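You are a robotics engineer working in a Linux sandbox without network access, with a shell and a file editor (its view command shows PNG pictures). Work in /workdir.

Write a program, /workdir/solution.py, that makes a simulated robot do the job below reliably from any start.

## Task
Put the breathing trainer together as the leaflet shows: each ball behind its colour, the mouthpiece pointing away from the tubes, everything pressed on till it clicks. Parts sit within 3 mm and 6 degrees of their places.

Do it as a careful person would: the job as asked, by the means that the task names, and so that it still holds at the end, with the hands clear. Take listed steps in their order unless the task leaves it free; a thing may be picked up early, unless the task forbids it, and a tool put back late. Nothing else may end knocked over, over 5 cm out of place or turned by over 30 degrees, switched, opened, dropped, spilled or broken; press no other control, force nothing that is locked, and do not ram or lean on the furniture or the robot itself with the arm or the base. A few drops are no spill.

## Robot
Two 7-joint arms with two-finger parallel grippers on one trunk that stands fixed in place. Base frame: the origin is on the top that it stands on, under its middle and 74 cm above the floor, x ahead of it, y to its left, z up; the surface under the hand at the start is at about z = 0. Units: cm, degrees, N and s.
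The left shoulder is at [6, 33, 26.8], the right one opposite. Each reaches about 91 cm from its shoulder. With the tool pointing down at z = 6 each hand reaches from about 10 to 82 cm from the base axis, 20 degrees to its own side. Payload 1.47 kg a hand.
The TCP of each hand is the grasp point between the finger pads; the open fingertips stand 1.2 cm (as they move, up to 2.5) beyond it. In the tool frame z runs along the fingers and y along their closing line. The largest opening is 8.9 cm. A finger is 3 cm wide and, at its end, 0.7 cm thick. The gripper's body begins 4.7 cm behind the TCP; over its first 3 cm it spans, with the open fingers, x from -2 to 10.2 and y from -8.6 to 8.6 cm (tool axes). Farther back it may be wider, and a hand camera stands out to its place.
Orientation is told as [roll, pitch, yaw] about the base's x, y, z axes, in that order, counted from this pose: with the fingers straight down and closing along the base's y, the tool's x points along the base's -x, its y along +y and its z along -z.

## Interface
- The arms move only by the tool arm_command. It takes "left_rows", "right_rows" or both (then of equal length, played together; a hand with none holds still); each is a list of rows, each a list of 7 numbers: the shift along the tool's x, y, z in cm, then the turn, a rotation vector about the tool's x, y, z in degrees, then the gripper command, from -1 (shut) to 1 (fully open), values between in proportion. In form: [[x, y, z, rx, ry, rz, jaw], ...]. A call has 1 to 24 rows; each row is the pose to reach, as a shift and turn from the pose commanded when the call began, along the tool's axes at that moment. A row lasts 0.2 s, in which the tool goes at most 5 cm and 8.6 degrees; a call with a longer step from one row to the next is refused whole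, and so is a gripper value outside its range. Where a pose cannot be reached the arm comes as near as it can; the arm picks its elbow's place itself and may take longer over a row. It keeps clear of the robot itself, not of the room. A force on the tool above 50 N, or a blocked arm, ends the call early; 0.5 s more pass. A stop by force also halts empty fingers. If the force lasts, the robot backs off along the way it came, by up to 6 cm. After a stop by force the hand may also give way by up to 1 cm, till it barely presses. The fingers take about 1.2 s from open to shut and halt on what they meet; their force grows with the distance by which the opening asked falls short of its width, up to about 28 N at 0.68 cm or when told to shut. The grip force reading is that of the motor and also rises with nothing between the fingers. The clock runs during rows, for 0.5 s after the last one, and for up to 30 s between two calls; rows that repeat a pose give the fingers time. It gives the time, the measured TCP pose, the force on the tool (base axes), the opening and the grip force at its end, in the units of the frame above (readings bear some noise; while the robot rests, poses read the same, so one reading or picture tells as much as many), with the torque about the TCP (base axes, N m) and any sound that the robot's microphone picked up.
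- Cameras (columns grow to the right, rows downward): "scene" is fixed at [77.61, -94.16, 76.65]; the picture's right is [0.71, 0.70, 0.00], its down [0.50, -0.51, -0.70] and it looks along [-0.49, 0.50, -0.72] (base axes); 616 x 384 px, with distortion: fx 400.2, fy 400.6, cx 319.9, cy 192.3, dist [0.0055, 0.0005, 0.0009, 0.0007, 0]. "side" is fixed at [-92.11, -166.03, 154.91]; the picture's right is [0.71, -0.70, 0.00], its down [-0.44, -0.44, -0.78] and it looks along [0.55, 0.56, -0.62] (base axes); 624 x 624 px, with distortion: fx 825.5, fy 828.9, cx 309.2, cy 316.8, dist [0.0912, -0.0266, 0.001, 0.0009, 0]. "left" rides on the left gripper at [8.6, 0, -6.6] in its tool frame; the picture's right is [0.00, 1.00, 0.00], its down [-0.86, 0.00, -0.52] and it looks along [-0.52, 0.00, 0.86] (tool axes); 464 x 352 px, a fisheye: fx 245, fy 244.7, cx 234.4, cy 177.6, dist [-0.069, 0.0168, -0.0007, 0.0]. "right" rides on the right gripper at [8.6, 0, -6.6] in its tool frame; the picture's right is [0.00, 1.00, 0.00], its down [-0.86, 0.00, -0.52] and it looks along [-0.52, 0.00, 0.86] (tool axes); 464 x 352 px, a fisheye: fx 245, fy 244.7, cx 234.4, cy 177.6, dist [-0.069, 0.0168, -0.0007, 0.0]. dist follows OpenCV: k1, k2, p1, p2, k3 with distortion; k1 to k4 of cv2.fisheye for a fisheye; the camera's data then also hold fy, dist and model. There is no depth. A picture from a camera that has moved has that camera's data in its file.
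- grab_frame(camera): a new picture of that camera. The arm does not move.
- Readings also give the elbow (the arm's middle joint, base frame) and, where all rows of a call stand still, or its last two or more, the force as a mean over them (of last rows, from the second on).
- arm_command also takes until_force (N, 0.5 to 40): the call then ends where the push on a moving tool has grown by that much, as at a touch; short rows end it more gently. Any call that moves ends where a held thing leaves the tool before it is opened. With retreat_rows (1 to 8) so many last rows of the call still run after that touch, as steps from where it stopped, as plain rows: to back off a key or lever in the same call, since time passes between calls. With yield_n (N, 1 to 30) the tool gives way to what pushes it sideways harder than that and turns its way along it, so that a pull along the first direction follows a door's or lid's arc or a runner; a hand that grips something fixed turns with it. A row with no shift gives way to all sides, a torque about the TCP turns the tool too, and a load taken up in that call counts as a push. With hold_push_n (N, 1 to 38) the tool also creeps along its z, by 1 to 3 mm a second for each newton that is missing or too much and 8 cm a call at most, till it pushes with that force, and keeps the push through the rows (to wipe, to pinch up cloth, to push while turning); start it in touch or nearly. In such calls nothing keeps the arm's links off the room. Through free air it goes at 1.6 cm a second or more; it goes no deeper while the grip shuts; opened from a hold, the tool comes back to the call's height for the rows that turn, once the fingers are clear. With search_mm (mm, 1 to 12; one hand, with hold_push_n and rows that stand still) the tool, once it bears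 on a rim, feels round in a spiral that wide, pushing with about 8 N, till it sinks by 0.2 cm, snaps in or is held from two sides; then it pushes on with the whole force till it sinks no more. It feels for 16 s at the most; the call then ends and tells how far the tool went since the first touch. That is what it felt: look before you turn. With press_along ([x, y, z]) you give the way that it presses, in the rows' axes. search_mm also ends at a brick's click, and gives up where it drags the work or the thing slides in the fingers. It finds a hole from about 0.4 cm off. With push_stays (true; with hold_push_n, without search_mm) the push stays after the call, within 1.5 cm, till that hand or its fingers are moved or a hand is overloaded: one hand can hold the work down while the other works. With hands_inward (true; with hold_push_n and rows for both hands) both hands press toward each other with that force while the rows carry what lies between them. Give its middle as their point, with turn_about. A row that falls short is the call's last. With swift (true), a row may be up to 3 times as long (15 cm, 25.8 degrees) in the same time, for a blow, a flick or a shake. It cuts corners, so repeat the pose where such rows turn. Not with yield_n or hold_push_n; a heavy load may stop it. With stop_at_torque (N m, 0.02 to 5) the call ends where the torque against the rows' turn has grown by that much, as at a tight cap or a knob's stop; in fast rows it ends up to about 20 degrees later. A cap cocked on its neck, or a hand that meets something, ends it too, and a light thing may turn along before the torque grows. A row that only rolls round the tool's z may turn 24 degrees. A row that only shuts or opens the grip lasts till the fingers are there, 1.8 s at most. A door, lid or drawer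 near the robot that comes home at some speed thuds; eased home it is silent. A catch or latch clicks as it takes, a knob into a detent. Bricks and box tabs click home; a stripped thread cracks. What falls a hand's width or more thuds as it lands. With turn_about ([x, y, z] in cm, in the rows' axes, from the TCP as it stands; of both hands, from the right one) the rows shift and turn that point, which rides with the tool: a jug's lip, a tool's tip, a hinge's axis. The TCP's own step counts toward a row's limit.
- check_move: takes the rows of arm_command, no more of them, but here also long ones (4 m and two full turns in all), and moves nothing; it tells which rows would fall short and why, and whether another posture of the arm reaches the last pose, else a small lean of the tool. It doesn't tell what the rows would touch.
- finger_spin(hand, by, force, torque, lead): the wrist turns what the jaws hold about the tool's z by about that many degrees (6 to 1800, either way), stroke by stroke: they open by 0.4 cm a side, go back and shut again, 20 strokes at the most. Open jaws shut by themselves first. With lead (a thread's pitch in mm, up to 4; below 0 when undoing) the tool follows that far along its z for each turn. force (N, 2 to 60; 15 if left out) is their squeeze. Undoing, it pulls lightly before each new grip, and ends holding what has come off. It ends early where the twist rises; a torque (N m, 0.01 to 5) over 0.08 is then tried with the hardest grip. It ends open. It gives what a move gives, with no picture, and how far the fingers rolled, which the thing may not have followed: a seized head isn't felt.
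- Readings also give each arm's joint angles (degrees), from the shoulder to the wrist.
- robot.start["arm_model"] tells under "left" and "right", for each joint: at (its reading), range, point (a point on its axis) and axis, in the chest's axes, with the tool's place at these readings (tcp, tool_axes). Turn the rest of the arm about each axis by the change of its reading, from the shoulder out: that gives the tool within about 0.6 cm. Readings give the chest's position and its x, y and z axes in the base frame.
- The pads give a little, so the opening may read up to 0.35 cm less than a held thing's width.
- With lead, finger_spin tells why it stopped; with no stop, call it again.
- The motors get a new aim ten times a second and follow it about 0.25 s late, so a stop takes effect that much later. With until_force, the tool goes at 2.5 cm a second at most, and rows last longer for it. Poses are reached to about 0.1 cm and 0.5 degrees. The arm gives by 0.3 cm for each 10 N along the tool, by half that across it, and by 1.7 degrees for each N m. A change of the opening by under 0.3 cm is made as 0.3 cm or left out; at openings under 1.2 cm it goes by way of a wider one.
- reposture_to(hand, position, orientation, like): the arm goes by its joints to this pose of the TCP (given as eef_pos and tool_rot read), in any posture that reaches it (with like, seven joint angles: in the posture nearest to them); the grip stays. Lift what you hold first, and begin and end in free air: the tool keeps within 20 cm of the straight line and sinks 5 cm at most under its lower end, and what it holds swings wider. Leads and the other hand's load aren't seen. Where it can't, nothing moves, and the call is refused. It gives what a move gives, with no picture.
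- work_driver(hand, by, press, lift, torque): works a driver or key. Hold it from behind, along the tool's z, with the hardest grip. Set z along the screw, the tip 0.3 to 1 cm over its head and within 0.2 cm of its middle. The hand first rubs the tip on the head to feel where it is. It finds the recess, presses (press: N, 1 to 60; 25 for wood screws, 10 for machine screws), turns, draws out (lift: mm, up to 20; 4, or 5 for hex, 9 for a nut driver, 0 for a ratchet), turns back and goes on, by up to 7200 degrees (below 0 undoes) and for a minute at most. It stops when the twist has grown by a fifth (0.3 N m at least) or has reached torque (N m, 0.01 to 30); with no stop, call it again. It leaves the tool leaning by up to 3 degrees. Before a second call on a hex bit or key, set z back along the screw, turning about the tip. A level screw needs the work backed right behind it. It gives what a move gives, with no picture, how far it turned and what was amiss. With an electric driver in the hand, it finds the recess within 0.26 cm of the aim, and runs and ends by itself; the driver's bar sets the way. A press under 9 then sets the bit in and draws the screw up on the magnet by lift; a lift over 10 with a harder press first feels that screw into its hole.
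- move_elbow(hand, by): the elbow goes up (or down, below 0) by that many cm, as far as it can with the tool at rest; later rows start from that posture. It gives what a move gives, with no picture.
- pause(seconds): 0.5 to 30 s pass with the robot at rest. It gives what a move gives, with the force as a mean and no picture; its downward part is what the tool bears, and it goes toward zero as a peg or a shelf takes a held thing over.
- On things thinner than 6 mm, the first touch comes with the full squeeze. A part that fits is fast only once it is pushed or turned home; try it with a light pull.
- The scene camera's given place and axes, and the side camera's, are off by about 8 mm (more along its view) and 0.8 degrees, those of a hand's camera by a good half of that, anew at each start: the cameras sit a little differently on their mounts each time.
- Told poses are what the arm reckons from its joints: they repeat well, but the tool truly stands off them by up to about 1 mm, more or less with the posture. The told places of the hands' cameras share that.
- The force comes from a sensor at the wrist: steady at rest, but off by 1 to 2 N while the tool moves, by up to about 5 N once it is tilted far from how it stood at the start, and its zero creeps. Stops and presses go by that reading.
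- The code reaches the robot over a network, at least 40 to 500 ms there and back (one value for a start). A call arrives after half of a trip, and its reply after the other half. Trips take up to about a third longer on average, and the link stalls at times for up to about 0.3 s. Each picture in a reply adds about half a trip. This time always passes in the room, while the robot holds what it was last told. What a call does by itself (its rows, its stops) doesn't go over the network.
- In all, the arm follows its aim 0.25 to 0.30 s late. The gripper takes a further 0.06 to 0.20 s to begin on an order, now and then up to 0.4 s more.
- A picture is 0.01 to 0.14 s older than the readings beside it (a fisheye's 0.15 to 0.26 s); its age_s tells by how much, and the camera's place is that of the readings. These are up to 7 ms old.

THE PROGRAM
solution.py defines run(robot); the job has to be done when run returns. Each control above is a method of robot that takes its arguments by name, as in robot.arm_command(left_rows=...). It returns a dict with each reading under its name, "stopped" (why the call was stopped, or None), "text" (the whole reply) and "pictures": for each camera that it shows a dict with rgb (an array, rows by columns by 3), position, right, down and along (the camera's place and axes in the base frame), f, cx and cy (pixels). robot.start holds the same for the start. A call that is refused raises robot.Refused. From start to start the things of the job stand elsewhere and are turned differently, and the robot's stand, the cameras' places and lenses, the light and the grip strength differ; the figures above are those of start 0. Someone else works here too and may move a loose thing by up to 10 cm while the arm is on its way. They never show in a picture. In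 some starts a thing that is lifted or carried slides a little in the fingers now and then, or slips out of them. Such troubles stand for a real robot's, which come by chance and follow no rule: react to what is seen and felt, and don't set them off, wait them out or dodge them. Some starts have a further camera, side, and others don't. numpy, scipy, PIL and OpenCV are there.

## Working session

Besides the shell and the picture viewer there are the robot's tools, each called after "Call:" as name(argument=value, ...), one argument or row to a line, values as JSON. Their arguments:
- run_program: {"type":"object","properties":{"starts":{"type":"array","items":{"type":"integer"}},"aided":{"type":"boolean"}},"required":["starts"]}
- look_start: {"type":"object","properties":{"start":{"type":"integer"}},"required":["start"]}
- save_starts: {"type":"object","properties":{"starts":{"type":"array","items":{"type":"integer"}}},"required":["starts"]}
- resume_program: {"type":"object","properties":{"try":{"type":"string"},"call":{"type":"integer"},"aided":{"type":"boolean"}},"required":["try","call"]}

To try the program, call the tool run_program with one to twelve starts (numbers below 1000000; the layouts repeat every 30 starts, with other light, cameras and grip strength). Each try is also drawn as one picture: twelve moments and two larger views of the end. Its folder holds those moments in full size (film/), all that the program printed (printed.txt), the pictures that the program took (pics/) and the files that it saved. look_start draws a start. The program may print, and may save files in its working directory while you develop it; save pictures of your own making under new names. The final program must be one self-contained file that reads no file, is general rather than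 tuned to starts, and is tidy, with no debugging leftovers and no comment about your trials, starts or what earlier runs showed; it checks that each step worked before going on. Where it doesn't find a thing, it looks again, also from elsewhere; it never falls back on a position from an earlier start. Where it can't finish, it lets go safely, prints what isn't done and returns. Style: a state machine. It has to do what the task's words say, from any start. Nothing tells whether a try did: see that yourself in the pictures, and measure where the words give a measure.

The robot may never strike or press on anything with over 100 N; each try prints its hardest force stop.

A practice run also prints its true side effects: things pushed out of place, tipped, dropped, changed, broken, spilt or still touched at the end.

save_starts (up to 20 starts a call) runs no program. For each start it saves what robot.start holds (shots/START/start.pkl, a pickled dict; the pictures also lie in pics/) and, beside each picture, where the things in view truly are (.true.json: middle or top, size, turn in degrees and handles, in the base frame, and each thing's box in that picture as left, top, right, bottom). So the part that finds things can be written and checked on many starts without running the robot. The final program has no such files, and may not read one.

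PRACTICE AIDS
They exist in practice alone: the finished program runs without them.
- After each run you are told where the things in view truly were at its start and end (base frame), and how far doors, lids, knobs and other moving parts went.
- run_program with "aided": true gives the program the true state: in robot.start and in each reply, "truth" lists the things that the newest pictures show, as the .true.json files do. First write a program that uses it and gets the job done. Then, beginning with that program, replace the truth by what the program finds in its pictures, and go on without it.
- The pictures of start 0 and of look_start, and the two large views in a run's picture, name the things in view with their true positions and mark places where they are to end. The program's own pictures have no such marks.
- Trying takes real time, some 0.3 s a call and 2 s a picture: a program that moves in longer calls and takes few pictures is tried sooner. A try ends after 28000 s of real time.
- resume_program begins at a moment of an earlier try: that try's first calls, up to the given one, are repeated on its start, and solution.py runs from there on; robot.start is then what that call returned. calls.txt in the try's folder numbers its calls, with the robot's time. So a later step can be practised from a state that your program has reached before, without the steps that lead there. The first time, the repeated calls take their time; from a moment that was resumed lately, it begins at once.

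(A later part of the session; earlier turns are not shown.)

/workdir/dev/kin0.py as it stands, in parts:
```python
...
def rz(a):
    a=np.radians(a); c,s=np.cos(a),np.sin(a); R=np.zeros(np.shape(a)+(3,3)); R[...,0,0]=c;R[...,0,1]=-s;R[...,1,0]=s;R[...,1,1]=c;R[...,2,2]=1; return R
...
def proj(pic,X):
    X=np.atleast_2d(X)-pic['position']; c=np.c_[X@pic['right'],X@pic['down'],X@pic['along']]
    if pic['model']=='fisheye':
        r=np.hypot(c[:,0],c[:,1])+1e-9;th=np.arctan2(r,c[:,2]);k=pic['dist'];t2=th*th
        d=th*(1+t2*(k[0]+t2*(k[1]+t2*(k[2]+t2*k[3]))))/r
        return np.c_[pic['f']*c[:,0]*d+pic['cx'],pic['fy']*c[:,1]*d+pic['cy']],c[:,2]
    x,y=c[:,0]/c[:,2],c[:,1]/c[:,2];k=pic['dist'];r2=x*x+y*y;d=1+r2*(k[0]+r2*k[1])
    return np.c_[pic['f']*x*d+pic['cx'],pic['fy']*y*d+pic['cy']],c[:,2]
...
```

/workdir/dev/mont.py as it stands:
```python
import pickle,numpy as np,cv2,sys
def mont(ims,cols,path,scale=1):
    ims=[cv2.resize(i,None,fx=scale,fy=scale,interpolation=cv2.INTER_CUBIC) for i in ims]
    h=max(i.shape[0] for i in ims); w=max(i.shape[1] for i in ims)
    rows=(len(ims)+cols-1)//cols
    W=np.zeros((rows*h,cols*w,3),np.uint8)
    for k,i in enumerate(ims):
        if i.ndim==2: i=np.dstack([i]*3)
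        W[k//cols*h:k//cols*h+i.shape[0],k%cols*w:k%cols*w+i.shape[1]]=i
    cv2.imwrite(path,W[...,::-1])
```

```bash
cd /workdir; python3 - <<'E'
import re
out=[]
for l in open('runs/008_start16/out.txt'):
    l=l.rstrip()
    m=re.match(r'   ([\d.]+) \[(.*?)\] \[(.*?)\] ([\d.]+) (.*)',l)
    if m:
        F=[float(x) for x in m[2].split(',')]
        out.append(f"{m[1]}:{F[2]:.0f}"+(f"({F[0]:.0f},{F[1]:.0f})" if abs(F[0])+abs(F[1])>2 else '')+(m[5] if m[5].strip()!='|' else '')+' ')
    else: out.append('\n'+l.replace("('trainer base', ",'(B').replace('clear tube','t')+'\n')
print(re.sub('\n+','\n',''.join(out)))
E
```

```text
== tube 0 0
jaw 5.5 5.48 0.1 [0.3, -0.1, 0.0]  |
jaw 0 2.79 28.0 [0.0, -0.2, 0.3]  |
lifted 2.79 [0.1, -0.5, -0.3]
   truth [(B[0.0, 0.0, 6.9], 8.0, 0), ('t', [4.97, 25.66, 6.4], 156.0, 0), ('t', [1.84, 20.54, 6.4], 156.0, 0), ('t', [-5.13, 2.33, 8.0], -172.0, 1)]
12.98:5 12.96:7(-0,2) 12.96:8 12.95:10(0,2) 12.42:2 12.42:3 12.42:5 12.42:7(-1,1) 12.42:9(-1,2) 12.41:11(-1,2) 12.41:13(-1,3) 12.39:15(-2,3) 12.28:17(-4,4) | heard: snap 12.28:19(-6,5) 12.27:21(-6,5) 12.27:24(-7,7) 12.22:25(-7,7) 12.15:25(-7,7) 12.1:25(-7,7) 11.91:24(-4,9) 11.9:26(-5,9) 11.72:23(-4,9) 
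jaw 4.5 4.49 0.0 [0.1, -0.1, -0.1]  |
   truth [(B[-0.11, -0.09, 6.9], 8.0, 0), ('t', [4.97, 25.66, 6.4], 156.0, 0), ('t', [1.84, 20.54, 6.4], 156.0, 0), ('t', [-5.03, 2.31, 7.4], -172.0, 0)]
== tube 1 0.1
jaw 5.5 5.48 0.1 [0.2, -0.2, 0.0]  |
jaw 0 2.79 28.5 [-0.1, -0.3, 0.4]  |
lifted 2.79 [0.5, 0.1, -0.4]
   truth [(B[-0.11, -0.09, 6.9], 8.0, 0), ('t', [4.97, 25.66, 6.4], 156.0, 0), ('t', [-1.1, 2.27, 8.0], -173.0, 1), ('t', [-5.03, 2.31, 7.4], -172.0, 0)]
12.89:1 12.76:-0 12.67:0 12.57:-0 12.47:0 12.46:2 12.45:5 12.43:7(-2,1) 12.43:9(-2,2) 12.42:11(-1,2) 12.4:13(-2,1) 12.4:13(-2,2) 12.38:15(-2,2) 12.35:16(-3,3) | heard: snap 12.34:21(-6,4) 12.34:23(-7,5) 12.25:24(-7,6) 12.25:23(-7,5) 12.02:21(-4,4) 12.0:25(-6,7) 11.89:24(-5,5) 11.89:24(-5,5) 
jaw 4.5 4.49 0.2 [0.1, -0.1, 0.0]  |
   truth [(B[0.09, -0.11, 6.9], 8.0, 0), ('t', [4.97, 25.66, 6.4], 156.0, 0), ('t', [-1.0, 2.26, 7.4], -173.0, 0), ('t', [-4.83, 2.29, 7.4], -172.0, 0)]
== tube 2 0.2
jaw 5.5 5.48 0.0 [0.2, -0.4, 0.1]  |
jaw 0 2.79 27.6 [0.0, -0.5, 0.2]  |
lifted 2.79 [0.1, -0.3, -0.4]
   truth [(B[0.09, -0.11, 6.9], 8.0, 0), ('t', [2.95, 2.32, 8.1], -173.0, 1), ('t', [-1.0, 2.26, 7.4], -173.0, 0), ('t', [-4.83, 2.29, 7.4], -172.0, 0)]
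12.88:0 12.84:2 12.65:-0 12.55:-0 12.44:0 12.4:2 12.4:3 12.39:5 12.4:7(-2,-1) 12.37:9(-2,0) 12.37:11 12.35:13(-2,1) 12.35:12 12.33:14 12.29:16(-3,1) | heard: snap 12.29:19(-4,2) 12.28:21(-5,3) 12.25:24(-6,3) 12.17:24(-5,3) 12.06:24(-6,4) 12.06:23(-5,3) 11.96:24(-6,3) 
jaw 4.5 4.49 0.0 [0.4, -0.2, 0.2]  |
   truth [(B[0.18, -0.13, 6.9], 7.0, 0), ('t', [2.95, 2.32, 7.4], -174.0, 0), ('t', [-0.89, 2.34, 7.4], -173.0, 0), ('t', [-4.72, 2.37, 7.4], -173.0, 0)]
== red
jaw 4 4.0 0.0 [-0.2, -0.3, 0.1]  |
jaw 0 2.09 28.3 [-0.3, -0.2, 0.1]  |
lifted 2.09 [-0.3, -0.3, 0.6]
   truth [(B[0.18, -0.13, 6.9], 7.0, 0), ('red ball', [-5.02, 2.41, 13.7], 151.0, 17)]
jaw 3.2 3.23 0.1 [0.0, -0.1, 0.2]  | heard: thud
   truth [(B[0.18, -0.13, 6.9], 7.0, 0), ('red ball', [-4.71, 2.47, 2.7], 115.0, 84)]
== yellow
jaw 4 4.05 0.1 [-0.4, -0.3, 0.3]  |
jaw 0 2.09 27.6 [-0.5, -0.1, 0.6]  |
lifted 2.09 [-0.6, -0.3, 0.0]
   truth [(B[0.18, -0.13, 6.9], 7.0, 0), ('yellow ball', [-1.07, 2.47, 13.6], 126.0, 18)]
jaw 3.2 3.17 0.0 [0.1, -0.1, -0.1]  | heard: thud
   truth [(B[0.18, -0.13, 6.9], 7.0, 0), ('yellow ball', [-0.9, 2.25, 2.7], 89.0, 37)]
== green
jaw 4 3.96 0.1 [-0.2, -0.4, 0.4]  |
jaw 0 2.09 27.8 [0.4, 0.0, 2.3]  |
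lifted 2.09 [-0.2, -0.1, -0.1]
   truth [(B[0.18, -0.13, 6.9], 7.0, 0), ('green ball', [2.73, 2.25, 13.9], -67.0, 19)]
jaw 3.2 3.19 0.1 [0.3, -0.1, 0.1]  | heard: thud
   truth [(B[0.18, -0.13, 6.9], 7.0, 0), ('green ball', [3.03, 2.2, 2.7], -111.0, 103)]
== cover
jaw 6 6.01 0.0 [0.2, -0.1, 0.1]  |
jaw 0 4.0 28.2 [0.1, -0.1, 0.4]  |
lifted 4.0 [0.0, -0.2, -0.5]
   truth [(B[0.18, -0.13, 6.9], 7.0, 0), ('trainer cover', [0.03, 2.42, 13.9], 8.0, 0)]
16.12:-0 16.05:1(1,-1) 15.86:-0 15.81:1 15.79:2(2,0) 15.78:5 15.77:7(2,0) 15.77:8 15.77:11 15.76:13 15.76:15(-2,2) 15.79:17(-3,3) 15.78:20(-4,4) 15.67:21(-5,5) | heard: snap 15.67:22(-5,4) 15.67:25(-6,4) 15.67:27(-8,5) 15.66:29(-9,6) 15.66:31(-10,7) 15.62:32(-10,7) 
jaw 6 6.01 0.1 [0.1, -0.5, 0.1]  |
   truth [(B[0.1, -0.01, 6.9], 8.0, 0), ('trainer cover', [0.13, 2.4, 13.4], 8.0, 0)]
== filter
jaw 6 6.01 0.1 [0.9, -0.2, 0.2]  |
jaw 0 3.76 27.7 [0.8, -0.4, 0.7]  |
lifted 3.76 [1.0, -0.4, -0.1]
   truth [(B[0.1, -0.01, 6.9], 8.0, 0), ('air filter', [4.81, -3.19, 4.8], -37.0, 1)]
6.05:0 6.05:0 5.94:0 5.82:1 5.71:0 5.61:0 5.48:0 5.39:0 5.29:0 5.3:0 5.19:0 5.06:0 5.02:2 5.01:6 5.02:9(1,2) 5.02:9(0,2) 5.01:12(-0,3) 5.0:14(-2,1) 5.0:16(-1,3) 4.91:17(-2,4) | heard: snap 4.9:20(-3,5) 4.9:22(-3,4) 4.9:24(-4,5) 4.9:27(-4,6) 4.89:30(-5,6) 4.81:31(-5,6) 4.75:31(-6,6) 4.71:30(-5,5) 
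jaw 5.5 5.52 0.1 [0.8, -0.2, 0.2]  |
   truth [(B[0.09, -0.11, 6.9], 7.0, 0), ('air filter', [4.82, -3.09, 3.5], -38.0, 0)]
== mouthpiece
jaw 5 5.04 0.0 [0.4, -0.1, 0.0]  |
jaw 0 2.49 27.8 [0.7, 0.1, 0.0]  |
lifted 2.49 [0.8, -0.2, 0.0]
   truth [(B[0.09, -0.11, 6.9], 7.0, 0), ('mouthpiece', [4.87, -4.21, 7.2], 8.0, 2)]
8.4:0 8.31:1 8.25:1 8.2:2 8.16:3 8.06:4 8.01:5 8.01:5 7.89:6 7.85:7 7.8:9 7.78:10(-1,1) 7.73:12(-2,2) 7.45:6 | heard: snap 7.37:6 7.36:8 7.35:11(-2,1) 7.34:14(-2,2) 7.32:16(-3,3) 7.3:19(-4,3) 7.3:21(-4,4) 7.27:24(-5,4) 7.27:23(-5,4) 7.27:27(-6,5) 7.27:30(-7,6) 7.29:32(-7,5) 7.28:34(-8,6) 
jaw 4.5 4.51 0.0 [0.8, 0.1, 0.5]  |
   truth [(B[0.09, -0.11, 6.9], 7.0, 0), ('mouthpiece', [4.85, -4.31, 6.0], 8.0, 0)]
```

View /workdir/runs/008_start16/film.png

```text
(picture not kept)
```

```bash
cd /workdir
ls -l --time-style=full-iso runs/008_start16/pics | awk '{print $7,$9}' | sed -n '2p;$p'; ls -l --time-style=full-iso runs/008_start16/ | awk '{print $7,$9}'; python3 - <<'E'
import sys; sys.path.insert(0,'dev')
from mont import *
from kin0 import proj,rz
ims=[]
def line(im,pic,a,b,c,s):
    u,z=proj(pic,np.linspace(a,b,12)); 
    if (z>3).all(): cv2.polylines(im,[((u+.5)*s).astype(np.int32)],False,c,1)
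for s,c in ((0,'side'),(21,'side'),(2,'scene'),(8,'scene')):
    pic=pickle.load(open(f'shots/{s}/start.pkl','rb'))['pictures'][c]; im=pic['rgb'].copy()
    line(im,pic,[0,0,0],[0,0,100],(255,0,0),1); line(im,pic,[0,0,15],[-15,0,100],(0,255,0),1)
    for z in (10,15,20): line(im,pic,[-12,0,z],[12,0,z],(0,0,255),1)
    ims.append(im[:384] if c=='scene' else im[60:444])
L=pickle.load(open('runs/004_start3/log.pkl','rb'))
for e in (L[0],L[3]):
    im=cv2.resize(e['pic']['rgb'],None,fx=1.3,fy=1.3)
    W=lambda *p:rz(-96)@p+[56.5,-45.4,0]
    for run,c in ((12,(255,0,0)),(16,(0,255,0))):
        P=[W(-21,-9.65,0),W(21,-9.65,0),W(21,-9.65+run,26.5),W(-21,-9.65+run,26.5)]
        for i in range(4): line(im,e['pic'],P[i],P[(i+1)%4],c,1.3)
    ims.append(im[-384:])
mont(ims,2,'pics/m.png',1.3)
E
```

```text
00:00:00.000000000 000_left.json
00:00:00.000000000 308_right.png
 
00:00:00.000000000 calls.txt
15:21:24.148386342 film
00:00:00.000000000 film.png
15:21:12.956385933 log.pkl
15:21:12.516385916 out.txt
15:21:12.510344168 pics
15:18:15.080961493 printed.txt
15:18:14.786811701 solution.py
```

View /workdir/pics/m.png

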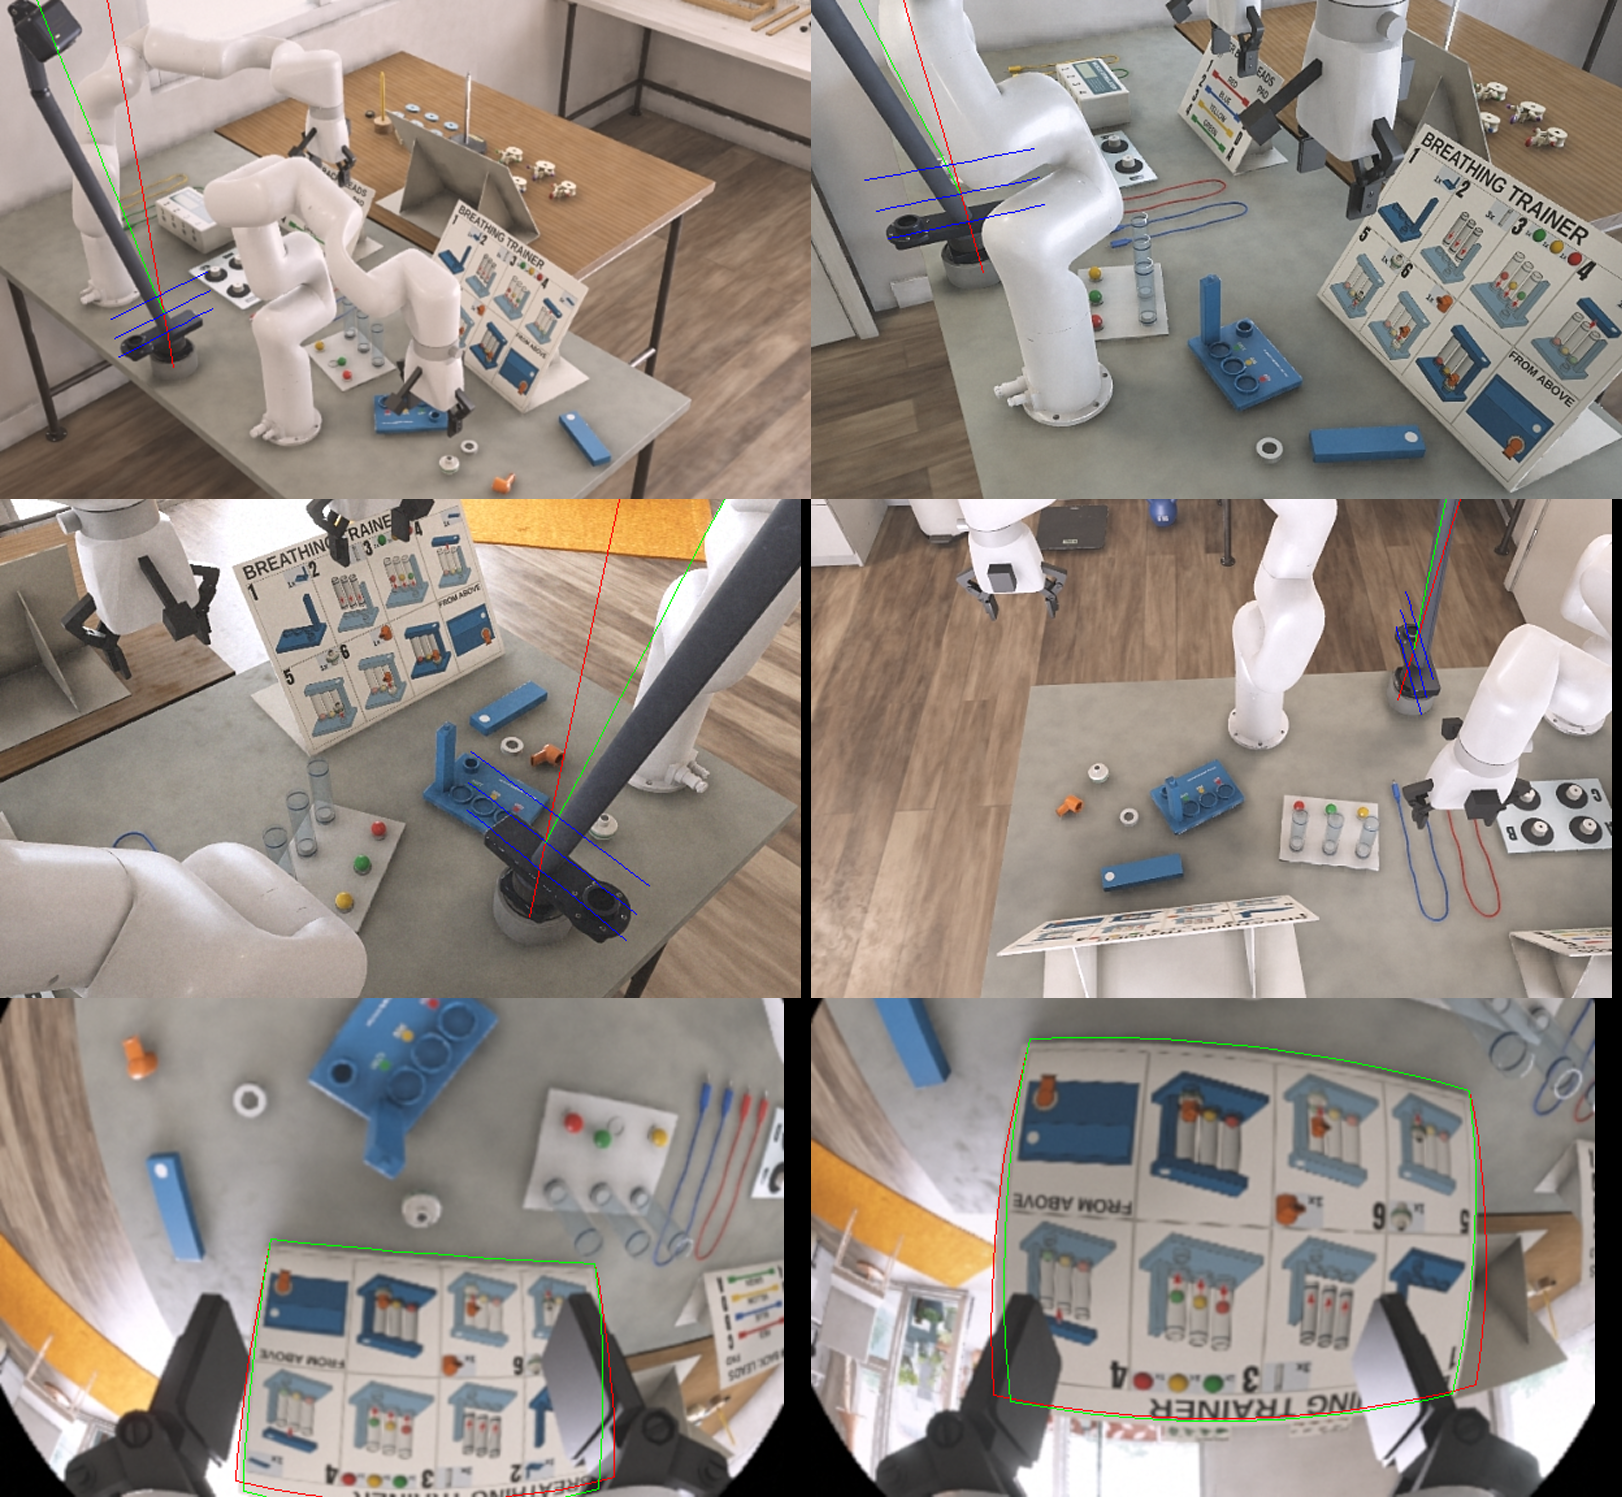

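```bash
cd /workdir; ls; ls dev runs; cat dev/k.py
```

```text
dev
dump.py
dump.txt
pics
runs
shots
solution.py
start0
dev:
ba0.py
explib.py
ik0.py
k.py
kin0.py
mont.py
rect0.py

runs:
002_start1
004_start3
005_start0
005_start3
006_start0
007_start16
008_start16
import numpy as np, cv2
from scipy.spatial.transform import Rotation as Rot
def rz(a):
    a=np.radians(a); c,s=np.cos(a),np.sin(a); R=np.zeros(np.shape(a)+(3,3)); R[...,0,0]=c;R[...,0,1]=-s;R[...,1,0]=s;R[...,1,1]=c;R[...,2,2]=1; return R
def ry(a):
    a=np.radians(a); c,s=np.cos(a),np.sin(a); R=np.zeros(np.shape(a)+(3,3)); R[...,0,0]=c;R[...,0,2]=s;R[...,2,0]=-s;R[...,2,2]=c;R[...,1,1]=1; return R
E_=np.array([5.25,0,29.3]);F_=np.array([-7.75,0,34.25]);G_=np.array([-7.6,0,24.68])
def frames(q,side='right'):
    sg=1 if side=='right' else -1
    q=np.array(q,float)*[sg,1,sg,1,sg,1,sg]
    S=np.array([6,-33*sg,26.8])
    R1=rz(q[0]);R2=R1@ry(q[1]);R3=R2@rz(q[2]);R4=R3@ry(q[3]);R5=R4@rz(q[4]);R6=R5@ry(q[5]);R7=R6@rz(q[6]+180)
    El=S+R3@E_;W=El+R4@F_;T=W+R6@G_
    return [(np.eye(3),S),(R1,S),(R2,S),(R3,El),(R4,El),(R5,W),(R6,W),(R7,T)]
LO=np.array([-175,-116,-175,-3,-175,-95,-175.]);HI=np.array([175,118,175,181,175,178,175.])
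def wrap(a): return (a+180)%360-180
def ik(p,R,q7=np.arange(-172,173,4.)):
    S=np.array([6,-33,26.8])
    R6=R@rz(-q7-180); V=p-R6@G_-S; d2=(V*V).sum(-1)
    e,f=np.linalg.norm(E_),np.linalg.norm(F_)
    c=(d2-e*e-f*f)/(2*e*f); ok=abs(c)<1
    q4=np.degrees(np.arccos(np.clip(c,-1,1))+np.arctan2(E_[0],E_[2])-np.arctan2(F_[0],F_[2]))
    v4=ry(-q4)@E_+F_; v6=np.einsum('nji,nj->ni',R6,V)
    rho=np.hypot(v6[:,0],v6[:,2]); ok&=abs(v4[:,2])<rho
    out=[]
    for s in (1,-1):
        q6=np.degrees(np.arctan2(-v6[:,0],v6[:,2])+s*np.arccos(np.clip(v4[:,2]/rho,-1,1)))
        v5=np.einsum('nij,nj->ni',ry(q6),v6)
        q5=np.degrees(np.arctan2(v4[:,1],v4[:,0])-np.arctan2(v5[:,1],v5[:,0]))
        R3=R6@ry(-q6)@rz(-q5)@ry(-q4)
        for t in (1,-1):
            q2=t*np.degrees(np.arccos(np.clip(R3[:,2,2],-1,1)))
            q1=np.degrees(np.arctan2(t*R3[:,1,2],t*R3[:,0,2])); q3=np.degrees(np.arctan2(t*R3[:,2,1],-t*R3[:,2,0]))
            q=np.c_[q1,q2,q3,q4,wrap(q5),wrap(q6),q7]
            out.append(q[ok&((q>LO)&(q<HI)).all(1)])
    return np.vstack(out)
import numpy as np, pickle, time
from scipy.spatial.transform import Rotation as Rot
R0=np.diag([-1.,1,-1])
def rpy(r): return Rot.from_euler('xyz',r,degrees=True).as_matrix()@R0
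def down(yaw,pitch=0): return Rot.from_euler('z',yaw,degrees=True).as_matrix()@Rot.from_euler('y',pitch,degrees=True).as_matrix()@R0
class H:
    def __init__(s,robot,side='right'):
        s.r=robot; s.side=side; s.jaw=1.; s.last=robot.start; s.log=[]
    @property
    def p(s): return np.array(s.last[s.side+'_eef_pos'],float)
    @property
    def R(s): return rpy(s.last[s.side+'_tool_rot'])
    def go(s,p,R=None,jaw=None,step=4.,**kw):
        p=np.array(p,float)
        if R is None: R=s.R
        if jaw is not None: s.jaw=jaw
        for it in range(4):
            d=s.R.T@(p-s.p); w=Rot.from_matrix(s.R.T@R).as_rotvec(degrees=True)
            n=int(max(1,np.ceil(np.linalg.norm(d)/step),np.ceil(np.linalg.norm(w)/8)))
            rows=[list(map(float,np.r_[d*(i+1)/n,w*(i+1)/n,s.jaw])) for i in range(min(n,24))]
            t=time.time()
            s.last=s.r.arm_command(**{s.side+'_rows':rows},**kw)
            if 0: print('go',np.round(p,2),'->',s.last[s.side+'_eef_pos'],s.last[s.side+'_tool_rot'],s.last['stopped'],s.last[s.side+'_joint angles'],list(s.last.get('pictures',{})),'t',s.last['t'])
            if n<=24 or s.last['stopped']: break
        return s.last
    def snap(s,tag,cam=None):
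        r=s.r.grab_frame(camera=cam or s.side)
        s.log.append(dict(tag=tag,pic=r['pictures'][cam or s.side],p=s.p,R=s.R,truth=r.get('truth'),gap=s.last[s.side+'_finger_gap']))
        return r
    def save(s): pickle.dump(s.log,open('log.pkl','wb'))
CAM=np.array([8.6,0,-6.6]); AL=np.array([-.517,0,.856])
def lookat(h,tgt,dist,yaw,pitch=0):
    R=down(yaw,pitch)
    c=np.array(tgt,float)-dist*(R@AL)
    return c-R@CAM,R
def to_rpy(R): return Rot.from_matrix(R@R0).as_euler('xyz',degrees=True)
def natural(p,R):
    Q=ik(np.array(p,float),R,np.arange(-170,171,2.))
    Q=Q[Q[:,5]>5]
    if not len(Q): return None
    c=abs(Q[:,2])+.5*abs(Q[:,4])+3*np.maximum(abs(Q[:,6])-150,0)
    return Q[np.argmin(c)]
def rep(h,p,R):
    q=natural(p,R)
    if q is None: print('no ik',p); return False
    try: h.last=h.r.reposture_to(hand='right',position=list(map(float,p)),orientation=list(map(float,to_rpy(R))),like=list(map(float,q)))
    except h.r.Refused as e: print('refused',np.round(p),q.round()); return False
    return True
```

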